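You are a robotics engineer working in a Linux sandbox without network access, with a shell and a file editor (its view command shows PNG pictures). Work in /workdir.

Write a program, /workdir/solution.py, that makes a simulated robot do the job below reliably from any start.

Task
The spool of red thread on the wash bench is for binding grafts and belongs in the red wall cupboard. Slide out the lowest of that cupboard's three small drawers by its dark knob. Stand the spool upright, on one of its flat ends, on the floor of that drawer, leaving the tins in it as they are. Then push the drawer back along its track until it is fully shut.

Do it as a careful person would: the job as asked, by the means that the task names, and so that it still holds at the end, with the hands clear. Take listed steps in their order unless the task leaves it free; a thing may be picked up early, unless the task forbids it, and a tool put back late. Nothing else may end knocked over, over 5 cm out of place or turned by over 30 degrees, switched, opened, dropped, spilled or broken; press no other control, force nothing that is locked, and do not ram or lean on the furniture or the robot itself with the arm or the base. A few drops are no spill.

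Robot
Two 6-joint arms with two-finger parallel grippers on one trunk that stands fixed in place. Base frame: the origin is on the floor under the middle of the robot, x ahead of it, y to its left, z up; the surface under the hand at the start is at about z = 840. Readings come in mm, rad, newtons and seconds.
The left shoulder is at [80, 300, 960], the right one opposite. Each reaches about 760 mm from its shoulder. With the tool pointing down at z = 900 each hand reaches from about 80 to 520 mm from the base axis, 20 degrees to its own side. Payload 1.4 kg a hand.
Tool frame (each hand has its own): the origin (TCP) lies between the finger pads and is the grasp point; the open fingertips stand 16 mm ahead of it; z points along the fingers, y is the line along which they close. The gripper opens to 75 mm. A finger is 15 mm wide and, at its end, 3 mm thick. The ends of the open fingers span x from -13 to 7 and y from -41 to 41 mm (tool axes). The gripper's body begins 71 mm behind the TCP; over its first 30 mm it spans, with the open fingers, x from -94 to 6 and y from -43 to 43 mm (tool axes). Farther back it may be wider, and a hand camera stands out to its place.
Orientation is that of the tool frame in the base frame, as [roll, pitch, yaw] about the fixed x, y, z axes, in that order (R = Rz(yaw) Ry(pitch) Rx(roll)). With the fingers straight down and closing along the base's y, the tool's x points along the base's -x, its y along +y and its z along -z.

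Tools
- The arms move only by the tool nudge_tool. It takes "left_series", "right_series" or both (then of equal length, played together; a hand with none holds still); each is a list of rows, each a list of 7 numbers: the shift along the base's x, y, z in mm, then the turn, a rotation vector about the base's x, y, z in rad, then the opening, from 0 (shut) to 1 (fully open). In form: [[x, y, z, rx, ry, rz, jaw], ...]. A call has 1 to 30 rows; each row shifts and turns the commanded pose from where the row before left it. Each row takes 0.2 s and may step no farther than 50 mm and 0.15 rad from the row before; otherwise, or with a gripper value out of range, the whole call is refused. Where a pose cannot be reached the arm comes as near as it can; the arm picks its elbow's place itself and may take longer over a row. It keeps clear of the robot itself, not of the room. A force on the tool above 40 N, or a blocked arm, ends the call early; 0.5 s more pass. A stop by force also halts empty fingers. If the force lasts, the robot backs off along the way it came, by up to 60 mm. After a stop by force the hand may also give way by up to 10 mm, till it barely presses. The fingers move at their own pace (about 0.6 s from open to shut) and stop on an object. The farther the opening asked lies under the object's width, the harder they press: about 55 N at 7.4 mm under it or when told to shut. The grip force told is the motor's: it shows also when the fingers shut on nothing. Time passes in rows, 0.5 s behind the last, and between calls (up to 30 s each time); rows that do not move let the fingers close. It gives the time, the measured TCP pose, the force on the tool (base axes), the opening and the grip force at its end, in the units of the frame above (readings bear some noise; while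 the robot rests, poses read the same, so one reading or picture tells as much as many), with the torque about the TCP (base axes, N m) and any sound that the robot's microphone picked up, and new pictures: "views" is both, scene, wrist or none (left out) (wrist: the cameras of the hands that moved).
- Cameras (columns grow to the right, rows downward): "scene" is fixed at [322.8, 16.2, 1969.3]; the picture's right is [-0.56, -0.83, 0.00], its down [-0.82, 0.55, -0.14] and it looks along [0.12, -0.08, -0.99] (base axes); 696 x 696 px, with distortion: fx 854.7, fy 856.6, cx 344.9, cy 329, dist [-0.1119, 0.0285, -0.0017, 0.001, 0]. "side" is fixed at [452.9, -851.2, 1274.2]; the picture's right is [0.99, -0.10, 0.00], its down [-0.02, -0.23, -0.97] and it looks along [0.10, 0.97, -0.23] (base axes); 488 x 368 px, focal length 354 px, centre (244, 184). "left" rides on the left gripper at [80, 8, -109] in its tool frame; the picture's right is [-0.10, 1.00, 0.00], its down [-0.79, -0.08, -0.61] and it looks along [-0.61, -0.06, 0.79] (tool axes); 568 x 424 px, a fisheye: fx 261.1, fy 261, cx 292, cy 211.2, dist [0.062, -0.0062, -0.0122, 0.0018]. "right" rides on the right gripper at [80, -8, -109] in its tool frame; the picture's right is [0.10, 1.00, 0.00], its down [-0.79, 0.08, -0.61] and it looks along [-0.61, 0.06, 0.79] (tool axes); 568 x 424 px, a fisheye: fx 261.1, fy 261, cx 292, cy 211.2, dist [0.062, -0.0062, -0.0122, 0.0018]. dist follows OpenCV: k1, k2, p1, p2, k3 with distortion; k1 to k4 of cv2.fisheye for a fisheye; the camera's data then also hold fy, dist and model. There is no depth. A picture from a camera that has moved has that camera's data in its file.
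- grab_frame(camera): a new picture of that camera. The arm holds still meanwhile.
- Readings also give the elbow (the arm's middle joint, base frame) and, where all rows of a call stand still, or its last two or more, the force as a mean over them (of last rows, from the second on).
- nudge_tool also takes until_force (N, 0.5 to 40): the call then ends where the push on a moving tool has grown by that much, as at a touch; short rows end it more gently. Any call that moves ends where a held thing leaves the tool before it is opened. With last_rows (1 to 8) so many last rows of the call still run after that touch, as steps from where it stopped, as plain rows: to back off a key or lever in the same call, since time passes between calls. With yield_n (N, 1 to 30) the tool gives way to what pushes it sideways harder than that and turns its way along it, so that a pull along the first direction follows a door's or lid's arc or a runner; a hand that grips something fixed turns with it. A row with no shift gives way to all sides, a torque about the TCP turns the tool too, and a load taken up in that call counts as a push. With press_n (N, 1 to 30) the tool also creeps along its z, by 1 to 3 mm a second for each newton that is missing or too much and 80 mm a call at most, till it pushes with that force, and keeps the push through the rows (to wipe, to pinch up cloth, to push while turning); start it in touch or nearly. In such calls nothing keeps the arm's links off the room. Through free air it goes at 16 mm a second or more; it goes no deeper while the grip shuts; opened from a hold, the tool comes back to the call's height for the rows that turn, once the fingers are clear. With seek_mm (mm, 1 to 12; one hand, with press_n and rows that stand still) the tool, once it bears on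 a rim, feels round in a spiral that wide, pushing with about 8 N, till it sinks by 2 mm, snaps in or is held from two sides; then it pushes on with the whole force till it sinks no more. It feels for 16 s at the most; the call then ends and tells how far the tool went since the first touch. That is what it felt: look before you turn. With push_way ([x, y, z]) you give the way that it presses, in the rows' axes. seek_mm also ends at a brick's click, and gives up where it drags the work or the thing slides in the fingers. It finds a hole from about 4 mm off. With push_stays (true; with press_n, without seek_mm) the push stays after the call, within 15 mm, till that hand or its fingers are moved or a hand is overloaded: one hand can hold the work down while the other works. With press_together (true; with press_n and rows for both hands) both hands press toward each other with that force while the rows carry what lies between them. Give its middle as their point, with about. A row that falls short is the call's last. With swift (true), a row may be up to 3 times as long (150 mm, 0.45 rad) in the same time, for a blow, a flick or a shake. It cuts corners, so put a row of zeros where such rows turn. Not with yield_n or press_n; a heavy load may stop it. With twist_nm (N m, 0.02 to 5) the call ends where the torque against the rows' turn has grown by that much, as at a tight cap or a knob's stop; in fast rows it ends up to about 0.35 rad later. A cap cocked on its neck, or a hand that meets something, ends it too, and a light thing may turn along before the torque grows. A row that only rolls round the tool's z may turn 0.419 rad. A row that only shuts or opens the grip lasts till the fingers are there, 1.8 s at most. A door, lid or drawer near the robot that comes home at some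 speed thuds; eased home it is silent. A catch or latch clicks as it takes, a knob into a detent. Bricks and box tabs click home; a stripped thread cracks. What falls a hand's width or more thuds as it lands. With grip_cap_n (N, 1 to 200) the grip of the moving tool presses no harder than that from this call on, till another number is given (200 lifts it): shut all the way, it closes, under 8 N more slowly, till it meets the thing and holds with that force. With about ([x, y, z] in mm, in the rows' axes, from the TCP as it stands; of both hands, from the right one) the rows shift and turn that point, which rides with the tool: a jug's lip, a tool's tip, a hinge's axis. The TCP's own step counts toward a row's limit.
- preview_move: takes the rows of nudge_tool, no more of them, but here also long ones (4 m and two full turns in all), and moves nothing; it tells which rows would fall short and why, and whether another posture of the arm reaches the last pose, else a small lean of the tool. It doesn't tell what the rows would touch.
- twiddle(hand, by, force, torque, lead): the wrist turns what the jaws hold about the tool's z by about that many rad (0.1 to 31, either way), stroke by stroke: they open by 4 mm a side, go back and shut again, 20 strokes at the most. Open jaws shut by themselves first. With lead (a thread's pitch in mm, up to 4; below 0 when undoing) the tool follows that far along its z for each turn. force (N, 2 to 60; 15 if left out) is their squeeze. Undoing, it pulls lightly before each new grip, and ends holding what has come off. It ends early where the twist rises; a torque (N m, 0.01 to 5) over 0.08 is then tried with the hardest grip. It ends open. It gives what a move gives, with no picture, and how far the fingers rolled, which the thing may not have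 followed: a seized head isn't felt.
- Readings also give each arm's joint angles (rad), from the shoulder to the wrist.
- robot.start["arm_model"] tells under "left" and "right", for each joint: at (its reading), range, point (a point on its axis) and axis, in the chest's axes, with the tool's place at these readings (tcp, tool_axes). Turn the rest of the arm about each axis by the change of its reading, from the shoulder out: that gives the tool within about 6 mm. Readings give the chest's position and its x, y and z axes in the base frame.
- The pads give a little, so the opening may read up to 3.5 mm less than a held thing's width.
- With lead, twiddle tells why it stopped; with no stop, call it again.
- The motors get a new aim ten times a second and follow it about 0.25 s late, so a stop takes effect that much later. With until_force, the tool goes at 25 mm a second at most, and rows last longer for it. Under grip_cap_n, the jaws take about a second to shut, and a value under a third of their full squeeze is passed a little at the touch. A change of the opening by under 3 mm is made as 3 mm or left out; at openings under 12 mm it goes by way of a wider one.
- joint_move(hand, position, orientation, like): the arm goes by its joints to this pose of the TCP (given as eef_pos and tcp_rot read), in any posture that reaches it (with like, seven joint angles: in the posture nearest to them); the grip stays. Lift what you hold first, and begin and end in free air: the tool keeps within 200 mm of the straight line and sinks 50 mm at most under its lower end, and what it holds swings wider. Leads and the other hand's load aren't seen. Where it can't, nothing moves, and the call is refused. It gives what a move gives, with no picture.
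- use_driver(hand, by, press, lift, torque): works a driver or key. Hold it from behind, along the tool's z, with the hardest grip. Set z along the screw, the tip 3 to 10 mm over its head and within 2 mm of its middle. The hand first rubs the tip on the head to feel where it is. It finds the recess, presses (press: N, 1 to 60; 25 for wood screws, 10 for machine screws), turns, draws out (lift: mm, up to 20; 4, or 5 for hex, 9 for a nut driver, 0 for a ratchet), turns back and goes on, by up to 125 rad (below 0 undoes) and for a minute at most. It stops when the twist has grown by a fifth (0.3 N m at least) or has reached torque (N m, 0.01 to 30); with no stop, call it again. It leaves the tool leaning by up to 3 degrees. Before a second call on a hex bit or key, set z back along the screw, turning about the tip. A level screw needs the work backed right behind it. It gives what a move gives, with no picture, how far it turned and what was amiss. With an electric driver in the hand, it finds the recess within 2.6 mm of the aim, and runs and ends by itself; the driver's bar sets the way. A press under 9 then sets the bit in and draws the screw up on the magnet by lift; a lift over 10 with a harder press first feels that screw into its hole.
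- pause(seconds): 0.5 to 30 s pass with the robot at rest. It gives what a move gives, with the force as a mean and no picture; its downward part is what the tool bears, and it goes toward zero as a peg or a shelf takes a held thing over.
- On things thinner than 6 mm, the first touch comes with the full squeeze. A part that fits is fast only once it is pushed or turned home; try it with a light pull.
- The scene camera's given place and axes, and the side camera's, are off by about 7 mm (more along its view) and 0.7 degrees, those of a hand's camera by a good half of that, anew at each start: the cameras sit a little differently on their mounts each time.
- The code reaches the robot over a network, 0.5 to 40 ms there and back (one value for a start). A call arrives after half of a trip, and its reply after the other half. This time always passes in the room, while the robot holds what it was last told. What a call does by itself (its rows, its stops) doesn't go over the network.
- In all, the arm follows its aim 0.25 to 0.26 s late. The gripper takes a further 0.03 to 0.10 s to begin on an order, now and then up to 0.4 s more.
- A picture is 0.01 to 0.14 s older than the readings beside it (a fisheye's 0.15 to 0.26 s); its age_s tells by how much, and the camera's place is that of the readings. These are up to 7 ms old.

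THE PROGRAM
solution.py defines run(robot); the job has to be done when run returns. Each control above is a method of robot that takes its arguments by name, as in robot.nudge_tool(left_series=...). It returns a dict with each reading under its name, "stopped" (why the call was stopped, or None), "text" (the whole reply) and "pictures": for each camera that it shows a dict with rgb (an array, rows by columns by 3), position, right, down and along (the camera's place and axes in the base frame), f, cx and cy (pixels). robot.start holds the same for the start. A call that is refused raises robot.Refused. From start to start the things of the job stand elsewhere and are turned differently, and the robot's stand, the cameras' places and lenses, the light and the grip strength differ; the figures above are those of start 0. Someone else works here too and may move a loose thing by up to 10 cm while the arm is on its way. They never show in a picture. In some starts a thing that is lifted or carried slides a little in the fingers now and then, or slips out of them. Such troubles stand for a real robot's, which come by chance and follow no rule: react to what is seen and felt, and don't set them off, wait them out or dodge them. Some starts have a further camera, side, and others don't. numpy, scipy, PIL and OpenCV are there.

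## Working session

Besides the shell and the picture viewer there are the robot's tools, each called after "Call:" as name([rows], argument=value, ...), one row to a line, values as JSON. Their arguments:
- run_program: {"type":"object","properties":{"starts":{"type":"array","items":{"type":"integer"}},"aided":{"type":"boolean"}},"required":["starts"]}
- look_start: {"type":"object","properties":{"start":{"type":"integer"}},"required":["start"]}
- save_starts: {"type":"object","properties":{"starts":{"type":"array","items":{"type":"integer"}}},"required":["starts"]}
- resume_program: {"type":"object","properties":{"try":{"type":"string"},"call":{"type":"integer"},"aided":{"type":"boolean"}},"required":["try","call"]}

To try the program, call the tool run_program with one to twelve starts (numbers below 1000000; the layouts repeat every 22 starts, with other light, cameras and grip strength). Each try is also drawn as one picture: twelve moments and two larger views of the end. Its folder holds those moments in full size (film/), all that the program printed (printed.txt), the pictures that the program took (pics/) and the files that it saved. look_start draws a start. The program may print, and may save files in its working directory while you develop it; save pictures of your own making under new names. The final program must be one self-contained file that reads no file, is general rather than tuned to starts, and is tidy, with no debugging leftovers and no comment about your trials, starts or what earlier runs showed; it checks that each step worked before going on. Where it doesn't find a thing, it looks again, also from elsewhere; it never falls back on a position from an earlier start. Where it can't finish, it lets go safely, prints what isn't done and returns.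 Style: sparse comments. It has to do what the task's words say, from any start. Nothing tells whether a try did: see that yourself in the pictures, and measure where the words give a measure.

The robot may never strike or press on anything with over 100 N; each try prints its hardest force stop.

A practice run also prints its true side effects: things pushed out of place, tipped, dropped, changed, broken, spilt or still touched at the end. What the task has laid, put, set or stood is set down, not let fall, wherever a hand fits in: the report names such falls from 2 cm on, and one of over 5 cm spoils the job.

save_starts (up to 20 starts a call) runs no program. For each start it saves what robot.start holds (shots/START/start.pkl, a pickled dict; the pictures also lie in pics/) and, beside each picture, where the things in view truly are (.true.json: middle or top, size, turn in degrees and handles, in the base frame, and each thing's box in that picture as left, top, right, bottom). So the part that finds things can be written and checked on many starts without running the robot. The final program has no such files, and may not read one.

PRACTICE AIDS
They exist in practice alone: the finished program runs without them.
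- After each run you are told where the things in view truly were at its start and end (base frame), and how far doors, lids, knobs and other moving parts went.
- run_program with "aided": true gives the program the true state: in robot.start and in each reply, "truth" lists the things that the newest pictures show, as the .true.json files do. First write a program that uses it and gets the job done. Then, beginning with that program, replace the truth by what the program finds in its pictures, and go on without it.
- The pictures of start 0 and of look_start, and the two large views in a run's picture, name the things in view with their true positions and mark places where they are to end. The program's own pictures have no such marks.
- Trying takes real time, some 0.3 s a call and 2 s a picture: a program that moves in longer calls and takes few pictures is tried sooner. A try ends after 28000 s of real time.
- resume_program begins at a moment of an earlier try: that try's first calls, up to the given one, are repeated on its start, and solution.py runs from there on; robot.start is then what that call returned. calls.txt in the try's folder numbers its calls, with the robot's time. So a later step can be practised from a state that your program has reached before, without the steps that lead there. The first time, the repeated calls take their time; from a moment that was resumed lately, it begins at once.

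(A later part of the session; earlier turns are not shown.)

Call:
run_program(starts=[14,15,16,18,20,21,22,23,25,33,39,41], aided=true)

```text
start 14: the program ran to its end; ended at 167 s after 111 calls; force stops 0; side effects: none; picture: runs/014_start14/film.png
truly, at the start (base frame, mm): grafting drawer middle [692.0, 20.0, 1158.0], slid to 0.0 (shut 0.0, open 158.0); thread spool middle [617.0, -254.0, 862.0], turned 36.0 degrees; soap tablet middle [390.0, -294.0, 849.0], turned -90.0 degrees; soap tablet middle [390.0, -349.0, 849.0], turned -78.0 degrees; soap tablet middle [460.0, -294.0, 849.0], turned -66.0 degrees; soap tablet middle [460.0, -349.0, 849.0], turned -54.0 degrees; well pump switch middle [476.0, 375.0, 752.0], turned to -30.0 degrees (shut -30.0, open 30.0); priming cock middle [515.0, 482.0, 830.0], turned to -0.0 degrees (shut 0.0, open 90.0); peg drawer middle [523.0, -406.0, 702.0], slid to 0.0 (shut 0.0, open 360.0); dish cloth middle [440.0, -566.0, 841.0], its own corners [[308.0, -494.0, 841.0], [309.0, -498.0, 843.0], [569.0, -498.0, 843.0], [570.0, -497.0, 841.0]], 53% lying open; pot of basil middle [710.0, -471.0, 965.0], turned -90.0 degrees
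truly, at the end (base frame, mm): grafting drawer middle [692.0, 20.0, 1158.0], slid to -0.0 (shut 0.0, open 158.0); thread spool middle [724.0, -78.0, 1161.0], turned 50.0 degrees; soap tablet middle [390.0, -349.0, 849.0], turned -78.0 degrees; soap tablet middle [390.0, -294.0, 849.0], turned -90.0 degrees; soap tablet middle [460.0, -349.0, 849.0], turned -54.0 degrees; soap tablet middle [460.0, -294.0, 849.0], turned -66.0 degrees; dish cloth middle [440.0, -566.0, 841.0], its own corners [[308.0, -494.0, 841.0], [309.0, -498.0, 843.0], [569.0, -498.0, 843.0], [570.0, -497.0, 841.0]], 53% lying open; peg drawer middle [523.0, -406.0, 702.0], slid to 0.0 (shut 0.0, open 360.0); pot of basil middle [710.0, -471.0, 965.0], turned -90.0 degrees; plant tag drawer middle [692.0, 20.0, 1247.0], slid to 0.0 (shut 0.0, open 158.0); well pump switch middle [476.0, 375.0, 752.0], turned to -30.0 degrees (shut -30.0, open 30.0); priming cock middle [515.0, 482.0, 830.0], turned to -0.0 degrees (shut 0.0, open 90.0); button drawer middle [736.0, -283.0, 1276.0], slid to 0.0 (shut 0.0, open 115.0); elastic drawer middle [736.0, -398.0, 1276.0], slid to 0.0 (shut 0.0, open 115.0); raffia drawer middle [692.0, 20.0, 1335.0], slid to 0.0 (shut 0.0, open 158.0)
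truly, parts that move: grafting drawer slides from 0 (shut) to 158 (open) mm: 0 at the start, 0 to 158.4 on the way, -0 at the end; well pump switch turns from -30 (shut) to 30 (open) degrees: -30 at the start, -30 to -30 on the way, -30 at the end; priming cock turns from 0 (shut) to 90 (open) degrees: -0 at the start, -0 to -0 on the way, -0 at the end; peg drawer slides from 0 (shut) to 360 (open) mm: 0 at the start, 0 to 0 on the way, 0 at the end; plant tag drawer slides from 0 (shut) to 158 (open) mm: 0 at the start, 0 to 0 on the way, 0 at the end; raffia drawer slides from 0 (shut) to 158 (open) mm: 0 at the start, 0 to 0 on the way, 0 at the end; button drawer slides from 0 (shut) to 115 (open) mm: 0 at the start, 0 to 0 on the way, 0 at the end; elastic drawer slides from 0 (shut) to 115 (open) mm: 0 at the start, 0 to 0 on the way, 0 at the end
Done: the spool stands in the lowest drawer, and the drawer is shut.

start 15: the program ran to its end; ended at 157 s after 99 calls; force stops 0; side effects: none; picture: runs/014_start15/film.png
truly, at the start (base frame, mm): grafting drawer middle [692.0, 20.0, 1158.0], slid to 0.0 (shut 0.0, open 158.0); thread spool middle [668.0, -288.0, 862.0], turned -7.0 degrees; soap tablet middle [427.0, -305.0, 849.0], turned -78.0 degrees; soap tablet middle [427.0, -250.0, 849.0], turned -90.0 degrees; soap tablet middle [497.0, -305.0, 849.0], turned -54.0 degrees; soap tablet middle [497.0, -250.0, 849.0], turned -66.0 degrees; well pump switch middle [476.0, 375.0, 752.0], turned to -30.0 degrees (shut -30.0, open 30.0); priming cock middle [515.0, 482.0, 830.0], turned to -0.0 degrees (shut 0.0, open 90.0); peg drawer middle [523.0, -406.0, 702.0], slid to 0.0 (shut 0.0, open 360.0); dish cloth middle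 [440.0, -566.0, 841.0], its own corners [[308.0, -494.0, 841.0], [309.0, -498.0, 843.0], [569.0, -498.0, 843.0], [570.0, -497.0, 841.0]], 53% lying open; pot of basil middle [710.0, -471.0, 965.0], turned -90.0 degrees
truly, at the end (base frame, mm): grafting drawer middle [692.0, 20.0, 1158.0], slid to -0.0 (shut 0.0, open 158.0); thread spool middle [720.0, -75.0, 1161.0], turned 22.0 degrees; soap tablet middle [427.0, -305.0, 849.0], turned -78.0 degrees; soap tablet middle [427.0, -250.0, 849.0], turned -90.0 degrees; soap tablet middle [497.0, -305.0, 849.0], turned -54.0 degrees; soap tablet middle [497.0, -250.0, 849.0], turned -66.0 degrees; dish cloth middle [440.0, -566.0, 841.0], its own corners [[308.0, -494.0, 841.0], [309.0, -498.0, 843.0], [569.0, -498.0, 843.0], [570.0, -497.0, 841.0]], 53% lying open; peg drawer middle [523.0, -406.0, 702.0], slid to 0.0 (shut 0.0, open 360.0); pot of basil middle [710.0, -471.0, 965.0], turned -90.0 degrees; plant tag drawer middle [692.0, 20.0, 1247.0], slid to 0.0 (shut 0.0, open 158.0); well pump switch middle [476.0, 375.0, 752.0], turned to -30.0 degrees (shut -30.0, open 30.0); priming cock middle [515.0, 482.0, 830.0], turned to -0.0 degrees (shut 0.0, open 90.0); button drawer middle [736.0, -283.0, 1276.0], slid to 0.0 (shut 0.0, open 115.0); elastic drawer middle [736.0, -398.0, 1276.0], slid to 0.0 (shut 0.0, open 115.0); raffia drawer middle [692.0, 20.0, 1335.0], slid to 0.0 (shut 0.0, open 158.0)
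truly, parts that move: grafting drawer slides from 0 (shut) to 158 (open) mm: 0 at the start, 0 to 158.4 on the way, -0 at the end; well pump switch turns from -30 (shut) to 30 (open) degrees: -30 at the start, -30 to -30 on the way, -30 at the end; priming cock turns from 0 (shut) to 90 (open) degrees: -0 at the start, -0 to -0 on the way, -0 at the end; peg drawer slides from 0 (shut) to 360 (open) mm: 0 at the start, 0 to 0 on the way, 0 at the end; plant tag drawer slides from 0 (shut) to 158 (open) mm: 0 at the start, 0 to 0 on the way, 0 at the end; raffia drawer slides from 0 (shut) to 158 (open) mm: 0 at the start, 0 to 0 on the way, 0 at the end; button drawer slides from 0 (shut) to 115 (open) mm: 0 at the start, 0 to 0 on the way, 0 at the end; elastic drawer slides from 0 (shut) to 115 (open) mm: 0 at the start, 0 to 0 on the way, 0 at the end
Done: the spool stands in the lowest drawer, and the drawer is shut.

start 16: the program ran to its end; ended at 161 s after 103 calls; force stops 0; side effects: none; picture: runs/014_start16/film.png
truly, at the start (base frame, mm): grafting drawer middle [692.0, 20.0, 1158.0], slid to 0.0 (shut 0.0, open 158.0); thread spool middle [518.0, -217.0, 862.0], turned 93.0 degrees; soap tablet middle [390.0, -282.0, 849.0], turned -90.0 degrees; soap tablet middle [390.0, -337.0, 849.0], turned -78.0 degrees; soap tablet middle [460.0, -282.0, 849.0], turned -66.0 degrees; soap tablet middle [460.0, -337.0, 849.0], turned -54.0 degrees; well pump switch middle [476.0, 375.0, 752.0], turned to -30.0 degrees (shut -30.0, open 30.0); priming cock middle [515.0, 482.0, 830.0], turned to -0.0 degrees (shut 0.0, open 90.0); peg drawer middle [523.0, -406.0, 702.0], slid to 0.0 (shut 0.0, open 360.0); dish cloth middle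 [440.0, -566.0, 841.0], its own corners [[308.0, -494.0, 841.0], [309.0, -498.0, 843.0], [569.0, -498.0, 843.0], [570.0, -497.0, 841.0]], 53% lying open; pot of basil middle [710.0, -471.0, 965.0], turned -90.0 degrees
truly, at the end (base frame, mm): grafting drawer middle [692.0, 20.0, 1158.0], slid to -0.0 (shut 0.0, open 158.0); thread spool middle [716.0, -75.0, 1161.0], turned 96.0 degrees; soap tablet middle [390.0, -337.0, 849.0], turned -78.0 degrees; soap tablet middle [390.0, -282.0, 849.0], turned -90.0 degrees; soap tablet middle [460.0, -337.0, 849.0], turned -54.0 degrees; soap tablet middle [460.0, -282.0, 849.0], turned -66.0 degrees; dish cloth middle [440.0, -566.0, 841.0], its own corners [[308.0, -494.0, 841.0], [309.0, -498.0, 843.0], [569.0, -498.0, 843.0], [570.0, -497.0, 841.0]], 53% lying open; peg drawer middle [523.0, -406.0, 702.0], slid to 0.0 (shut 0.0, open 360.0); pot of basil middle [710.0, -471.0, 965.0], turned -90.0 degrees; plant tag drawer middle [692.0, 20.0, 1247.0], slid to 0.0 (shut 0.0, open 158.0); well pump switch middle [476.0, 375.0, 752.0], turned to -30.0 degrees (shut -30.0, open 30.0); priming cock middle [515.0, 482.0, 830.0], turned to -0.0 degrees (shut 0.0, open 90.0); button drawer middle [736.0, -283.0, 1276.0], slid to 0.0 (shut 0.0, open 115.0); elastic drawer middle [736.0, -398.0, 1276.0], slid to 0.0 (shut 0.0, open 115.0); raffia drawer middle [692.0, 20.0, 1335.0], slid to 0.0 (shut 0.0, open 158.0)
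truly, parts that move: grafting drawer slides from 0 (shut) to 158 (open) mm: 0 at the start, 0 to 158.4 on the way, -0 at the end; well pump switch turns from -30 (shut) to 30 (open) degrees: -30 at the start, -30 to -30 on the way, -30 at the end; priming cock turns from 0 (shut) to 90 (open) degrees: -0 at the start, -0 to -0 on the way, -0 at the end; peg drawer slides from 0 (shut) to 360 (open) mm: 0 at the start, 0 to 0 on the way, 0 at the end; plant tag drawer slides from 0 (shut) to 158 (open) mm: 0 at the start, 0 to 0 on the way, 0 at the end; raffia drawer slides from 0 (shut) to 158 (open) mm: 0 at the start, 0 to 0 on the way, 0 at the end; button drawer slides from 0 (shut) to 115 (open) mm: 0 at the start, 0 to 0 on the way, 0 at the end; elastic drawer slides from 0 (shut) to 115 (open) mm: 0 at the start, 0 to 0 on the way, 0 at the end
Done: the spool stands in the lowest drawer, and the drawer is shut.

start 18: the program ran to its end; ended at 155 s after 101 calls; force stops 0; side effects: none; picture: runs/014_start18/film.png
truly, at the start (base frame, mm): grafting drawer middle [742.0, -30.0, 1158.0], slid to 0.0 (shut 0.0, open 158.0); thread spool middle [657.0, -292.0, 862.0], turned 124.0 degrees; soap tablet middle [440.0, -334.0, 849.0], turned -90.0 degrees; soap tablet middle [440.0, -389.0, 849.0], turned -78.0 degrees; soap tablet middle [510.0, -334.0, 849.0], turned -66.0 degrees; soap tablet middle [510.0, -389.0, 849.0], turned -54.0 degrees; well pump switch middle [526.0, 325.0, 752.0], turned to -30.0 degrees (shut -30.0, open 30.0); peg drawer middle [573.0, -456.0, 702.0], slid to 0.0 (shut 0.0, open 360.0); dish cloth middle [490.0, -616.0, 841.0], its own corners [[358.0, -544.0, 841.0], [359.0, -548.0, 843.0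], [619.0, -548.0, 843.0], [620.0, -547.0, 841.0]], 53% lying open; hand pump lever middle [220.0, 636.0, 993.0], turned to -0.0 degrees (shut 0.0, open 35.0); pot of basil middle [760.0, -521.0, 965.0], turned -90.0 degrees; suction valve middle [385.0, 600.0, 580.0], turned to 90.0 degrees (shut 0.0, open 90.0)
truly, at the end (base frame, mm): grafting drawer middle [742.0, -30.0, 1158.0], slid to 0.0 (shut 0.0, open 158.0); thread spool middle [780.0, -126.0, 1161.0], turned 137.0 degrees; soap tablet middle [440.0, -334.0, 849.0], turned -90.0 degrees; soap tablet middle [440.0, -389.0, 849.0], turned -78.0 degrees; soap tablet middle [510.0, -334.0, 849.0], turned -66.0 degrees; soap tablet middle [510.0, -389.0, 849.0], turned -54.0 degrees; dish cloth middle [490.0, -616.0, 841.0], its own corners [[358.0, -544.0, 841.0], [359.0, -548.0, 843.0], [619.0, -548.0, 843.0], [620.0, -547.0, 841.0]], 53% lying open; well pump switch middle [526.0, 325.0, 752.0], turned to -30.0 degrees (shut -30.0, open 30.0); priming cock middle [565.0, 432.0, 830.0], turned to -0.0 degrees (shut 0.0, open 90.0); peg drawer middle [573.0, -456.0, 702.0], slid to 0.0 (shut 0.0, open 360.0); pot of basil middle [760.0, -521.0, 965.0], turned -90.0 degrees; plant tag drawer middle [742.0, -30.0, 1247.0], slid to 0.0 (shut 0.0, open 158.0)
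truly, parts that move: grafting drawer slides from 0 (shut) to 158 (open) mm: 0 at the start, 0 to 158.4 on the way, 0 at the end; well pump switch turns from -30 (shut) to 30 (open) degrees: -30 at the start, -30 to -30 on the way, -30 at the end; peg drawer slides from 0 (shut) to 360 (open) mm: 0 at the start, 0 to 0 on the way, 0 at the end; hand pump lever turns from 0 (shut) to 35 (open) degrees: -0 at the start, -0 to -0 on the way, -0 at the end; suction valve turns from 0 (shut) to 90 (open) degrees: 90 at the start, 90 to 90 on the way, 90 at the end; plant tag drawer slides from 0 (shut) to 158 (open) mm: 0 at the start, 0 to 0 on the way, 0 at the end; raffia drawer slides from 0 (shut) to 158 (open) mm: 0 at the start, 0 to 0 on the way, 0 at the end; button drawer slides from 0 (shut) to 115 (open) mm: 0 at the start, 0 to 0 on the way, 0 at the end
Done: the spool stands in the lowest drawer, and the drawer is shut.

start 20: the program ran to its end; ended at 187 s after 119 calls; force stops 0; side effects: none; picture: runs/014_start20/film.png
truly, at the start (base frame, mm): grafting drawer middle [692.0, 20.0, 1158.0], slid to 0.0 (shut 0.0, open 158.0); thread spool middle [713.0, -324.0, 862.0], turned 89.0 degrees; soap tablet middle [390.0, -353.0, 849.0], turned -90.0 degrees; soap tablet middle [460.0, -353.0, 849.0], turned -66.0 degrees; soap tablet middle [390.0, -408.0, 849.0], turned -78.0 degrees; soap tablet middle [460.0, -408.0, 849.0], turned -54.0 degrees; well pump switch middle [476.0, 375.0, 752.0], turned to -30.0 degrees (shut -30.0, open 30.0); priming cock middle [515.0, 482.0, 830.0], turned to -0.0 degrees (shut 0.0, open 90.0); peg drawer middle [523.0, -406.0, 702.0], slid to 0.0 (shut 0.0, open 360.0); dish cloth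 middle [440.0, -566.0, 841.0], its own corners [[308.0, -494.0, 841.0], [309.0, -498.0, 843.0], [569.0, -498.0, 843.0], [570.0, -497.0, 841.0]], 53% lying open; pot of basil middle [710.0, -471.0, 965.0], turned -90.0 degrees
truly, at the end (base frame, mm): grafting drawer middle [692.0, 20.0, 1158.0], slid to -0.0 (shut 0.0, open 158.0); thread spool middle [724.0, -77.0, 1161.0], turned 68.0 degrees; soap tablet middle [390.0, -353.0, 849.0], turned -90.0 degrees; soap tablet middle [460.0, -353.0, 849.0], turned -66.0 degrees; soap tablet middle [390.0, -408.0, 849.0], turned -78.0 degrees; soap tablet middle [460.0, -408.0, 849.0], turned -54.0 degrees; dish cloth middle [440.0, -566.0, 841.0], its own corners [[308.0, -494.0, 841.0], [309.0, -498.0, 843.0], [569.0, -498.0, 843.0], [570.0, -497.0, 841.0]], 53% lying open; peg drawer middle [523.0, -406.0, 702.0], slid to 0.0 (shut 0.0, open 360.0); pot of basil middle [712.0, -473.0, 967.0], turned -90.0 degrees; plant tag drawer middle [692.0, 20.0, 1247.0], slid to 0.0 (shut 0.0, open 158.0); well pump switch middle [476.0, 375.0, 752.0], turned to -30.0 degrees (shut -30.0, open 30.0); priming cock middle [515.0, 482.0, 830.0], turned to -0.0 degrees (shut 0.0, open 90.0); button drawer middle [736.0, -283.0, 1276.0], slid to 0.0 (shut 0.0, open 115.0); elastic drawer middle [736.0, -398.0, 1276.0], slid to 0.0 (shut 0.0, open 115.0); raffia drawer middle [692.0, 20.0, 1335.0], slid to 0.0 (shut 0.0, open 158.0)
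truly, parts that move: grafting drawer slides from 0 (shut) to 158 (open) mm: 0 at the start, 0 to 158.4 on the way, -0 at the end; well pump switch turns from -30 (shut) to 30 (open) degrees: -30 at the start, -30 to -30 on the way, -30 at the end; priming cock turns from 0 (shut) to 90 (open) degrees: -0 at the start, -0 to -0 on the way, -0 at the end; peg drawer slides from 0 (shut) to 360 (open) mm: 0 at the start, 0 to 0 on the way, 0 at the end; plant tag drawer slides from 0 (shut) to 158 (open) mm: 0 at the start, 0 to 0 on the way, 0 at the end; raffia drawer slides from 0 (shut) to 158 (open) mm: 0 at the start, 0 to 0 on the way, 0 at the end; button drawer slides from 0 (shut) to 115 (open) mm: 0 at the start, 0 to 0 on the way, 0 at the end; elastic drawer slides from 0 (shut) to 115 (open) mm: 0 at the start, 0 to 0 on the way, 0 at the end
Done: the spool stands in the lowest drawer, and the drawer is shut.

start 21: the program ran to its end; ended at 302 s after 240 calls; force stops 0; side effects: none; picture: runs/014_start21/film.png
truly, at the start (base frame, mm): grafting drawer middle [692.0, -30.0, 1158.0], slid to 0.0 (shut 0.0, open 158.0); thread spool middle [578.0, -300.0, 862.0], turned -176.0 degrees; soap tablet middle [445.0, -300.0, 849.0], turned -90.0 degrees; soap tablet middle [445.0, -355.0, 849.0], turned -78.0 degrees; soap tablet middle [515.0, -300.0, 849.0], turned -66.0 degrees; soap tablet middle [515.0, -355.0, 849.0], turned -54.0 degrees; well pump switch middle [476.0, 325.0, 752.0], turned to -30.0 degrees (shut -30.0, open 30.0); peg drawer middle [523.0, -456.0, 702.0], slid to 0.0 (shut 0.0, open 360.0); dish cloth middle [440.0, -616.0, 841.0], its own corners [[308.0, -544.0, 841.0], [309.0, -548.0, 843.0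], [569.0, -548.0, 843.0], [570.0, -547.0, 841.0]], 53% lying open; pot of basil middle [710.0, -521.0, 965.0], turned -90.0 degrees; suction valve middle [335.0, 600.0, 580.0], turned to 90.0 degrees (shut 0.0, open 90.0)
truly, at the end (base frame, mm): grafting drawer middle [692.0, -30.0, 1158.0], slid to -0.0 (shut 0.0, open 158.0); thread spool middle [712.0, -125.0, 1161.0], turned -178.0 degrees; soap tablet middle [445.0, -355.0, 849.0], turned -78.0 degrees; soap tablet middle [445.0, -300.0, 849.0], turned -90.0 degrees; soap tablet middle [515.0, -355.0, 849.0], turned -54.0 degrees; soap tablet middle [515.0, -300.0, 849.0], turned -66.0 degrees; dish cloth middle [440.0, -616.0, 841.0], its own corners [[308.0, -544.0, 841.0], [309.0, -548.0, 843.0], [569.0, -548.0, 843.0], [570.0, -547.0, 841.0]], 53% lying open; peg drawer middle [523.0, -456.0, 702.0], slid to 0.0 (shut 0.0, open 360.0); pot of basil middle [710.0, -521.0, 965.0], turned -90.0 degrees; plant tag drawer middle [692.0, -30.0, 1247.0], slid to 0.0 (shut 0.0, open 158.0); button drawer middle [736.0, -333.0, 1276.0], slid to 0.0 (shut 0.0, open 115.0); elastic drawer middle [736.0, -448.0, 1276.0], slid to 0.0 (shut 0.0, open 115.0)
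truly, parts that move: grafting drawer slides from 0 (shut) to 158 (open) mm: 0 at the start, 0 to 158.4 on the way, -0 at the end; well pump switch turns from -30 (shut) to 30 (open) degrees: -30 at the start, -30 to -30 on the way, -30 at the end; peg drawer slides from 0 (shut) to 360 (open) mm: 0 at the start, 0 to 0 on the way, 0 at the end; suction valve turns from 0 (shut) to 90 (open) degrees: 90 at the start, 90 to 90 on the way, 90 at the end; plant tag drawer slides from 0 (shut) to 158 (open) mm: 0 at the start, 0 to 0 on the way, 0 at the end; button drawer slides from 0 (shut) to 115 (open) mm: 0 at the start, 0 to 0 on the way, 0 at the end; elastic drawer slides from 0 (shut) to 115 (open) mm: 0 at the start, 0 to 0 on the way, 0 at the end; raffia drawer slides from 0 (shut) to 158 (open) mm: 0 at the start, 0 to 0 on the way, 0 at the end
Done: the spool stands in the lowest drawer, and the drawer is shut.

start 22: the program ran to its end; ended at 162 s after 102 calls; force stops 0; side effects: none; picture: runs/014_start22/film.png
truly, at the start (base frame, mm): grafting drawer middle [692.0, -30.0, 1158.0], slid to 0.0 (shut 0.0, open 158.0); thread spool middle [549.0, -297.0, 862.0], turned 16.0 degrees; soap tablet middle [393.0, -300.0, 849.0], turned -66.0 degrees; soap tablet middle [393.0, -355.0, 849.0], turned -54.0 degrees; soap tablet middle [323.0, -300.0, 849.0], turned -90.0 degrees; soap tablet middle [323.0, -355.0, 849.0], turned -78.0 degrees; well pump switch middle [476.0, 325.0, 752.0], turned to -30.0 degrees (shut -30.0, open 30.0); priming cock middle [515.0, 432.0, 830.0], turned to -0.0 degrees (shut 0.0, open 90.0); peg drawer middle [523.0, -456.0, 702.0], slid to 0.0 (shut 0.0, open 360.0); dish cloth middle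 [440.0, -616.0, 841.0], its own corners [[308.0, -544.0, 841.0], [309.0, -548.0, 843.0], [569.0, -548.0, 843.0], [570.0, -547.0, 841.0]], 53% lying open; pot of basil middle [710.0, -521.0, 965.0], turned -90.0 degrees; hand pump lever middle [170.0, 636.0, 993.0], turned to -0.0 degrees (shut 0.0, open 35.0); suction valve middle [335.0, 600.0, 580.0], turned to 90.0 degrees (shut 0.0, open 90.0)
truly, at the end (base frame, mm): grafting drawer middle [692.0, -30.0, 1158.0], slid to -0.0 (shut 0.0, open 158.0); thread spool middle [716.0, -124.0, 1161.0], turned 14.0 degrees; soap tablet middle [393.0, -355.0, 849.0], turned -54.0 degrees; soap tablet middle [393.0, -300.0, 849.0], turned -66.0 degrees; soap tablet middle [323.0, -355.0, 849.0], turned -78.0 degrees; soap tablet middle [323.0, -300.0, 849.0], turned -90.0 degrees; dish cloth middle [440.0, -616.0, 841.0], its own corners [[308.0, -544.0, 841.0], [309.0, -548.0, 843.0], [569.0, -548.0, 843.0], [570.0, -547.0, 841.0]], 53% lying open; priming cock middle [515.0, 432.0, 830.0], turned to -0.0 degrees (shut 0.0, open 90.0); well pump switch middle [476.0, 325.0, 752.0], turned to -30.0 degrees (shut -30.0, open 30.0); peg drawer middle [523.0, -456.0, 702.0], slid to 0.0 (shut 0.0, open 360.0); pot of basil middle [710.0, -521.0, 965.0], turned -90.0 degrees; plant tag drawer middle [692.0, -30.0, 1247.0], slid to 0.0 (shut 0.0, open 158.0); button drawer middle [736.0, -333.0, 1276.0], slid to 0.0 (shut 0.0, open 115.0); elastic drawer middle [736.0, -448.0, 1276.0], slid to 0.0 (shut 0.0, open 115.0)
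truly, parts that move: grafting drawer slides from 0 (shut) to 158 (open) mm: 0 at the start, 0 to 158.4 on the way, -0 at the end; well pump switch turns from -30 (shut) to 30 (open) degrees: -30 at the start, -30 to -30 on the way, -30 at the end; priming cock turns from 0 (shut) to 90 (open) degrees: -0 at the start, -0 to -0 on the way, -0 at the end; peg drawer slides from 0 (shut) to 360 (open) mm: 0 at the start, 0 to 0 on the way, 0 at the end; hand pump lever turns from 0 (shut) to 35 (open) degrees: -0 at the start, -0 to -0 on the way, -0 at the end; suction valve turns from 0 (shut) to 90 (open) degrees: 90 at the start, 90 to 90 on the way, 90 at the end; plant tag drawer slides from 0 (shut) to 158 (open) mm: 0 at the start, 0 to 0 on the way, 0 at the end; button drawer slides from 0 (shut) to 115 (open) mm: 0 at the start, 0 to 0 on the way, 0 at the end
Done: the spool stands in the lowest drawer, and the drawer is shut.

start 23: the program ran to its end; ended at 166 s after 107 calls; force stops 0; side effects: none; picture: runs/014_start23/film.png
truly, at the start (base frame, mm): grafting drawer middle [692.0, 20.0, 1158.0], slid to 0.0 (shut 0.0, open 158.0); thread spool middle [658.0, -311.0, 862.0], turned -152.0 degrees; soap tablet middle [390.0, -317.0, 849.0], turned -90.0 degrees; soap tablet middle [460.0, -317.0, 849.0], turned -66.0 degrees; soap tablet middle [390.0, -372.0, 849.0], turned -78.0 degrees; well pump switch middle [476.0, 375.0, 752.0], turned to -30.0 degrees (shut -30.0, open 30.0); priming cock middle [515.0, 482.0, 830.0], turned to -0.0 degrees (shut 0.0, open 90.0); peg drawer middle [523.0, -406.0, 702.0], slid to 0.0 (shut 0.0, open 360.0); dish cloth middle [440.0, -566.0, 841.0], its own corners [[308.0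, -494.0, 841.0], [309.0, -498.0, 843.0], [569.0, -498.0, 843.0], [570.0, -497.0, 841.0]], 53% lying open; pot of basil middle [710.0, -471.0, 965.0], turned -90.0 degrees
truly, at the end (base frame, mm): grafting drawer middle [692.0, 20.0, 1158.0], slid to -0.0 (shut 0.0, open 158.0); thread spool middle [718.0, -75.0, 1161.0], turned -153.0 degrees; soap tablet middle [390.0, -317.0, 849.0], turned -90.0 degrees; soap tablet middle [390.0, -372.0, 849.0], turned -78.0 degrees; soap tablet middle [460.0, -317.0, 849.0], turned -66.0 degrees; soap tablet middle [460.0, -372.0, 849.0], turned -54.0 degrees; dish cloth middle [440.0, -566.0, 841.0], its own corners [[308.0, -494.0, 841.0], [309.0, -498.0, 843.0], [569.0, -498.0, 843.0], [570.0, -497.0, 841.0]], 53% lying open; peg drawer middle [523.0, -406.0, 702.0], slid to 0.0 (shut 0.0, open 360.0); pot of basil middle [710.0, -471.0, 965.0], turned -90.0 degrees; plant tag drawer middle [692.0, 20.0, 1247.0], slid to 0.0 (shut 0.0, open 158.0); well pump switch middle [476.0, 375.0, 752.0], turned to -30.0 degrees (shut -30.0, open 30.0); button drawer middle [736.0, -283.0, 1276.0], slid to 0.0 (shut 0.0, open 115.0); elastic drawer middle [736.0, -398.0, 1276.0], slid to 0.0 (shut 0.0, open 115.0); raffia drawer middle [692.0, 20.0, 1335.0], slid to 0.0 (shut 0.0, open 158.0)
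truly, parts that move: grafting drawer slides from 0 (shut) to 158 (open) mm: 0 at the start, 0 to 158.4 on the way, -0 at the end; well pump switch turns from -30 (shut) to 30 (open) degrees: -30 at the start, -30 to -30 on the way, -30 at the end; priming cock turns from 0 (shut) to 90 (open) degrees: -0 at the start, -0 to -0 on the way, -0 at the end; peg drawer slides from 0 (shut) to 360 (open) mm: 0 at the start, 0 to 0 on the way, 0 at the end; plant tag drawer slides from 0 (shut) to 158 (open) mm: 0 at the start, 0 to 0 on the way, 0 at the end; raffia drawer slides from 0 (shut) to 158 (open) mm: 0 at the start, 0 to 0 on the way, 0 at the end; button drawer slides from 0 (shut) to 115 (open) mm: 0 at the start, 0 to 0 on the way, 0 at the end; elastic drawer slides from 0 (shut) to 115 (open) mm: 0 at the start, 0 to 0 on the way, 0 at the end
Done: the spool stands in the lowest drawer, and the drawer is shut.

start 25: the program ran to its end; ended at 185 s after 127 calls; force stops 0; side effects: none; picture: runs/014_start25/film.png
truly, at the start (base frame, mm): grafting drawer middle [692.0, 20.0, 1158.0], slid to 0.0 (shut 0.0, open 158.0); thread spool middle [590.0, -206.0, 862.0], turned -168.0 degrees; soap tablet middle [390.0, -274.0, 849.0], turned -78.0 degrees; soap tablet middle [460.0, -274.0, 849.0], turned -54.0 degrees; soap tablet middle [390.0, -219.0, 849.0], turned -90.0 degrees; soap tablet middle [460.0, -219.0, 849.0], turned -66.0 degrees; well pump switch middle [476.0, 375.0, 752.0], turned to -30.0 degrees (shut -30.0, open 30.0); priming cock middle [515.0, 482.0, 830.0], turned to -0.0 degrees (shut 0.0, open 90.0); peg drawer middle [523.0, -406.0, 702.0], slid to 0.0 (shut 0.0, open 360.0); dish cloth middle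 [440.0, -566.0, 841.0], its own corners [[308.0, -494.0, 841.0], [309.0, -498.0, 843.0], [569.0, -498.0, 843.0], [570.0, -497.0, 841.0]], 53% lying open; pot of basil middle [710.0, -471.0, 965.0], turned -90.0 degrees
truly, at the end (base frame, mm): grafting drawer middle [692.0, 20.0, 1158.0], slid to -0.0 (shut 0.0, open 158.0); thread spool middle [728.0, -75.0, 1161.0], turned -180.0 degrees; soap tablet middle [390.0, -274.0, 849.0], turned -78.0 degrees; soap tablet middle [460.0, -274.0, 849.0], turned -54.0 degrees; soap tablet middle [390.0, -219.0, 849.0], turned -90.0 degrees; soap tablet middle [460.0, -219.0, 849.0], turned -66.0 degrees; dish cloth middle [440.0, -566.0, 841.0], its own corners [[308.0, -494.0, 841.0], [309.0, -498.0, 843.0], [569.0, -498.0, 843.0], [570.0, -497.0, 841.0]], 53% lying open; peg drawer middle [523.0, -406.0, 702.0], slid to 0.0 (shut 0.0, open 360.0); pot of basil middle [710.0, -471.0, 965.0], turned -90.0 degrees; plant tag drawer middle [692.0, 20.0, 1247.0], slid to 0.0 (shut 0.0, open 158.0); well pump switch middle [476.0, 375.0, 752.0], turned to -30.0 degrees (shut -30.0, open 30.0); priming cock middle [515.0, 482.0, 830.0], turned to -0.0 degrees (shut 0.0, open 90.0); button drawer middle [736.0, -283.0, 1276.0], slid to 0.0 (shut 0.0, open 115.0); elastic drawer middle [736.0, -398.0, 1276.0], slid to 0.0 (shut 0.0, open 115.0); raffia drawer middle [692.0, 20.0, 1335.0], slid to 0.0 (shut 0.0, open 158.0); thimble drawer middle [736.0, -513.0, 1276.0], slid to 0.0 (shut 0.0, open 115.0)
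truly, parts that move: grafting drawer slides from 0 (shut) to 158 (open) mm: 0 at the start, 0 to 158.4 on the way, -0 at the end; well pump switch turns from -30 (shut) to 30 (open) degrees: -30 at the start, -30 to -30 on the way, -30 at the end; priming cock turns from 0 (shut) to 90 (open) degrees: -0 at the start, -0 to -0 on the way, -0 at the end; peg drawer slides from 0 (shut) to 360 (open) mm: 0 at the start, 0 to 0 on the way, 0 at the end; plant tag drawer slides from 0 (shut) to 158 (open) mm: 0 at the start, 0 to 0 on the way, 0 at the end; raffia drawer slides from 0 (shut) to 158 (open) mm: 0 at the start, 0 to 0 on the way, 0 at the end; button drawer slides from 0 (shut) to 115 (open) mm: 0 at the start, 0 to 0 on the way, 0 at the end; elastic drawer slides from 0 (shut) to 115 (open) mm: 0 at the start, 0 to 0 on the way, 0 at the end
Done: the spool stands in the lowest drawer, and the drawer is shut.

start 33: the program ran to its end; ended at 179 s after 116 calls; force stops 0; side effects: none; picture: runs/014_start33/film.png
truly, at the start (base frame, mm): grafting drawer middle [742.0, -30.0, 1158.0], slid to 0.0 (shut 0.0, open 158.0); thread spool middle [584.0, -263.0, 862.0], turned 129.0 degrees; soap tablet middle [440.0, -363.0, 849.0], turned -90.0 degrees; soap tablet middle [440.0, -418.0, 849.0], turned -78.0 degrees; soap tablet middle [510.0, -363.0, 849.0], turned -66.0 degrees; soap tablet middle [510.0, -418.0, 849.0], turned -54.0 degrees; well pump switch middle [526.0, 325.0, 752.0], turned to -30.0 degrees (shut -30.0, open 30.0); priming cock middle [565.0, 432.0, 830.0], turned to -0.0 degrees (shut 0.0, open 90.0); peg drawer middle [573.0, -456.0, 702.0], slid to 0.0 (shut 0.0, open 360.0); dish cloth middle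 [490.0, -616.0, 841.0], its own corners [[358.0, -544.0, 841.0], [359.0, -548.0, 843.0], [619.0, -548.0, 843.0], [620.0, -547.0, 841.0]], 53% lying open; hand pump lever middle [220.0, 636.0, 993.0], turned to -0.0 degrees (shut 0.0, open 35.0); pot of basil middle [760.0, -521.0, 965.0], turned -90.0 degrees; suction valve middle [385.0, 600.0, 580.0], turned to 90.0 degrees (shut 0.0, open 90.0)
truly, at the end (base frame, mm): grafting drawer middle [742.0, -30.0, 1158.0], slid to -0.0 (shut 0.0, open 158.0); thread spool middle [776.0, -126.0, 1161.0], turned 120.0 degrees; soap tablet middle [440.0, -363.0, 849.0], turned -90.0 degrees; soap tablet middle [440.0, -418.0, 849.0], turned -78.0 degrees; soap tablet middle [510.0, -363.0, 849.0], turned -66.0 degrees; soap tablet middle [510.0, -418.0, 849.0], turned -54.0 degrees; dish cloth middle [490.0, -616.0, 841.0], its own corners [[358.0, -544.0, 841.0], [359.0, -548.0, 843.0], [619.0, -548.0, 843.0], [620.0, -547.0, 841.0]], 53% lying open; peg drawer middle [573.0, -456.0, 702.0], slid to 0.0 (shut 0.0, open 360.0); well pump switch middle [526.0, 325.0, 752.0], turned to -30.0 degrees (shut -30.0, open 30.0); priming cock middle [565.0, 432.0, 830.0], turned to -0.0 degrees (shut 0.0, open 90.0); pot of basil middle [760.0, -521.0, 965.0], turned -90.0 degrees; plant tag drawer middle [742.0, -30.0, 1247.0], slid to 0.0 (shut 0.0, open 158.0)
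truly, parts that move: grafting drawer slides from 0 (shut) to 158 (open) mm: 0 at the start, 0 to 158.4 on the way, -0 at the end; well pump switch turns from -30 (shut) to 30 (open) degrees: -30 at the start, -30 to -30 on the way, -30 at the end; priming cock turns from 0 (shut) to 90 (open) degrees: -0 at the start, -0 to -0 on the way, -0 at the end; peg drawer slides from 0 (shut) to 360 (open) mm: 0 at the start, 0 to 0 on the way, 0 at the end; hand pump lever turns from 0 (shut) to 35 (open) degrees: -0 at the start, -0 to -0 on the way, -0 at the end; suction valve turns from 0 (shut) to 90 (open) degrees: 90 at the start, 90 to 90 on the way, 90 at the end; plant tag drawer slides from 0 (shut) to 158 (open) mm: 0 at the start, 0 to 0 on the way, 0 at the end; raffia drawer slides from 0 (shut) to 158 (open) mm: 0 at the start, 0 to 0 on the way, 0 at the end
Done: the spool stands in the lowest drawer, and the drawer is shut.

start 39: the program ran to its end; ended at 193 s after 121 calls; force stops 0; side effects: none; picture: runs/014_start39/film.png
truly, at the start (base frame, mm): grafting drawer middle [742.0, 20.0, 1158.0], slid to 0.0 (shut 0.0, open 158.0); thread spool middle [750.0, -241.0, 862.0], turned -160.0 degrees; soap tablet middle [583.0, -305.0, 849.0], turned -78.0 degrees; soap tablet middle [583.0, -250.0, 849.0], turned -90.0 degrees; well pump switch middle [526.0, 375.0, 752.0], turned to -30.0 degrees (shut -30.0, open 30.0); priming cock middle [565.0, 482.0, 830.0], turned to -0.0 degrees (shut 0.0, open 90.0); soap tablet middle [653.0, -305.0, 849.0], turned -54.0 degrees; soap tablet middle [653.0, -250.0, 849.0], turned -66.0 degrees; peg drawer middle [573.0, -406.0, 702.0], slid to 0.0 (shut 0.0, open 360.0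); dish cloth middle [490.0, -566.0, 841.0], its own corners [[358.0, -494.0, 841.0], [359.0, -498.0, 843.0], [619.0, -498.0, 843.0], [620.0, -497.0, 841.0]], 53% lying open; pot of basil middle [760.0, -471.0, 965.0], turned -90.0 degrees; hand pump lever middle [220.0, 686.0, 993.0], turned to -0.0 degrees (shut 0.0, open 35.0)
truly, at the end (base frame, mm): grafting drawer middle [742.0, 20.0, 1158.0], slid to 0.0 (shut 0.0, open 158.0); thread spool middle [771.0, -76.0, 1161.0], turned -120.0 degrees; soap tablet middle [583.0, -305.0, 849.0], turned -78.0 degrees; soap tablet middle [583.0, -250.0, 849.0], turned -90.0 degrees; dish cloth middle [490.0, -566.0, 841.0], its own corners [[358.0, -494.0, 841.0], [359.0, -498.0, 843.0], [619.0, -498.0, 843.0], [620.0, -497.0, 841.0]], 53% lying open; soap tablet middle [653.0, -305.0, 849.0], turned -54.0 degrees; soap tablet middle [653.0, -250.0, 849.0], turned -66.0 degrees; peg drawer middle [573.0, -406.0, 702.0], slid to 0.0 (shut 0.0, open 360.0); well pump switch middle [526.0, 375.0, 752.0], turned to -30.0 degrees (shut -30.0, open 30.0); pot of basil middle [760.0, -471.0, 965.0], turned -90.0 degrees; plant tag drawer middle [742.0, 20.0, 1247.0], slid to 0.0 (shut 0.0, open 158.0); priming cock middle [565.0, 482.0, 830.0], turned to -0.0 degrees (shut 0.0, open 90.0)
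truly, parts that move: grafting drawer slides from 0 (shut) to 158 (open) mm: 0 at the start, 0 to 158.4 on the way, 0 at the end; well pump switch turns from -30 (shut) to 30 (open) degrees: -30 at the start, -30 to -30 on the way, -30 at the end; priming cock turns from 0 (shut) to 90 (open) degrees: -0 at the start, -0 to -0 on the way, -0 at the end; peg drawer slides from 0 (shut) to 360 (open) mm: 0 at the start, 0 to 0 on the way, 0 at the end; hand pump lever turns from 0 (shut) to 35 (open) degrees: -0 at the start, -0 to -0 on the way, -0 at the end; plant tag drawer slides from 0 (shut) to 158 (open) mm: 0 at the start, 0 to 0 on the way, 0 at the end; raffia drawer slides from 0 (shut) to 158 (open) mm: 0 at the start, 0 to 0 on the way, 0 at the end; button drawer slides from 0 (shut) to 115 (open) mm: 0 at the start, 0 to 0 on the way, 0 at the end
Done: the spool stands in the lowest drawer, and the drawer is shut.

start 41: the program ran to its end; ended at 157 s after 100 calls; force stops 0; side effects: none; picture: runs/014_start41/film.png
truly, at the start (base frame, mm): grafting drawer middle [742.0, 20.0, 1158.0], slid to 0.0 (shut 0.0, open 158.0); thread spool middle [760.0, -250.0, 862.0], turned -118.0 degrees; well pump switch middle [526.0, 375.0, 752.0], turned to -30.0 degrees (shut -30.0, open 30.0); soap tablet middle [606.0, -305.0, 849.0], turned -78.0 degrees; soap tablet middle [606.0, -250.0, 849.0], turned -90.0 degrees; priming cock middle [565.0, 482.0, 830.0], turned to -0.0 degrees (shut 0.0, open 90.0); peg drawer middle [573.0, -406.0, 702.0], slid to 0.0 (shut 0.0, open 360.0); soap tablet middle [676.0, -305.0, 849.0], turned -54.0 degrees; dish cloth middle [490.0, -566.0, 841.0], its own corners [[358.0, -494.0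, 841.0], [359.0, -498.0, 843.0], [619.0, -498.0, 843.0], [620.0, -497.0, 841.0]], 53% lying open; soap tablet middle [676.0, -250.0, 849.0], turned -66.0 degrees; pot of basil middle [760.0, -471.0, 965.0], turned -90.0 degrees; hand pump lever middle [220.0, 686.0, 993.0], turned to -0.0 degrees (shut 0.0, open 35.0)
truly, at the end (base frame, mm): grafting drawer middle [742.0, 20.0, 1158.0], slid to -0.0 (shut 0.0, open 158.0); thread spool middle [768.0, -80.0, 1161.0], turned -100.0 degrees; soap tablet middle [606.0, -305.0, 849.0], turned -78.0 degrees; soap tablet middle [606.0, -250.0, 849.0], turned -90.0 degrees; dish cloth middle [490.0, -566.0, 841.0], its own corners [[358.0, -494.0, 841.0], [359.0, -498.0, 843.0], [619.0, -498.0, 843.0], [620.0, -497.0, 841.0]], 53% lying open; soap tablet middle [676.0, -305.0, 849.0], turned -54.0 degrees; soap tablet middle [676.0, -250.0, 849.0], turned -66.0 degrees; peg drawer middle [573.0, -406.0, 702.0], slid to 0.0 (shut 0.0, open 360.0); well pump switch middle [526.0, 375.0, 752.0], turned to -30.0 degrees (shut -30.0, open 30.0); priming cock middle [565.0, 482.0, 830.0], turned to -0.0 degrees (shut 0.0, open 90.0); plant tag drawer middle [742.0, 20.0, 1247.0], slid to 0.0 (shut 0.0, open 158.0); pot of basil middle [760.0, -471.0, 965.0], turned -90.0 degrees
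truly, parts that move: grafting drawer slides from 0 (shut) to 158 (open) mm: 0 at the start, 0 to 158.4 on the way, -0 at the end; well pump switch turns from -30 (shut) to 30 (open) degrees: -30 at the start, -30 to -30 on the way, -30 at the end; priming cock turns from 0 (shut) to 90 (open) degrees: -0 at the start, -0 to -0 on the way, -0 at the end; peg drawer slides from 0 (shut) to 360 (open) mm: 0 at the start, 0 to 0 on the way, 0 at the end; hand pump lever turns from 0 (shut) to 35 (open) degrees: -0 at the start, -0 to -0 on the way, -0 at the end; plant tag drawer slides from 0 (shut) to 158 (open) mm: 0 at the start, 0 to 0 on the way, 0 at the end; raffia drawer slides from 0 (shut) to 158 (open) mm: 0 at the start, 0 to 0 on the way, 0 at the end; button drawer slides from 0 (shut) to 115 (open) mm: 0 at the start, 0 to 0 on the way, 0 at the end
Done: the spool stands in the lowest drawer, and the drawer is shut.
```

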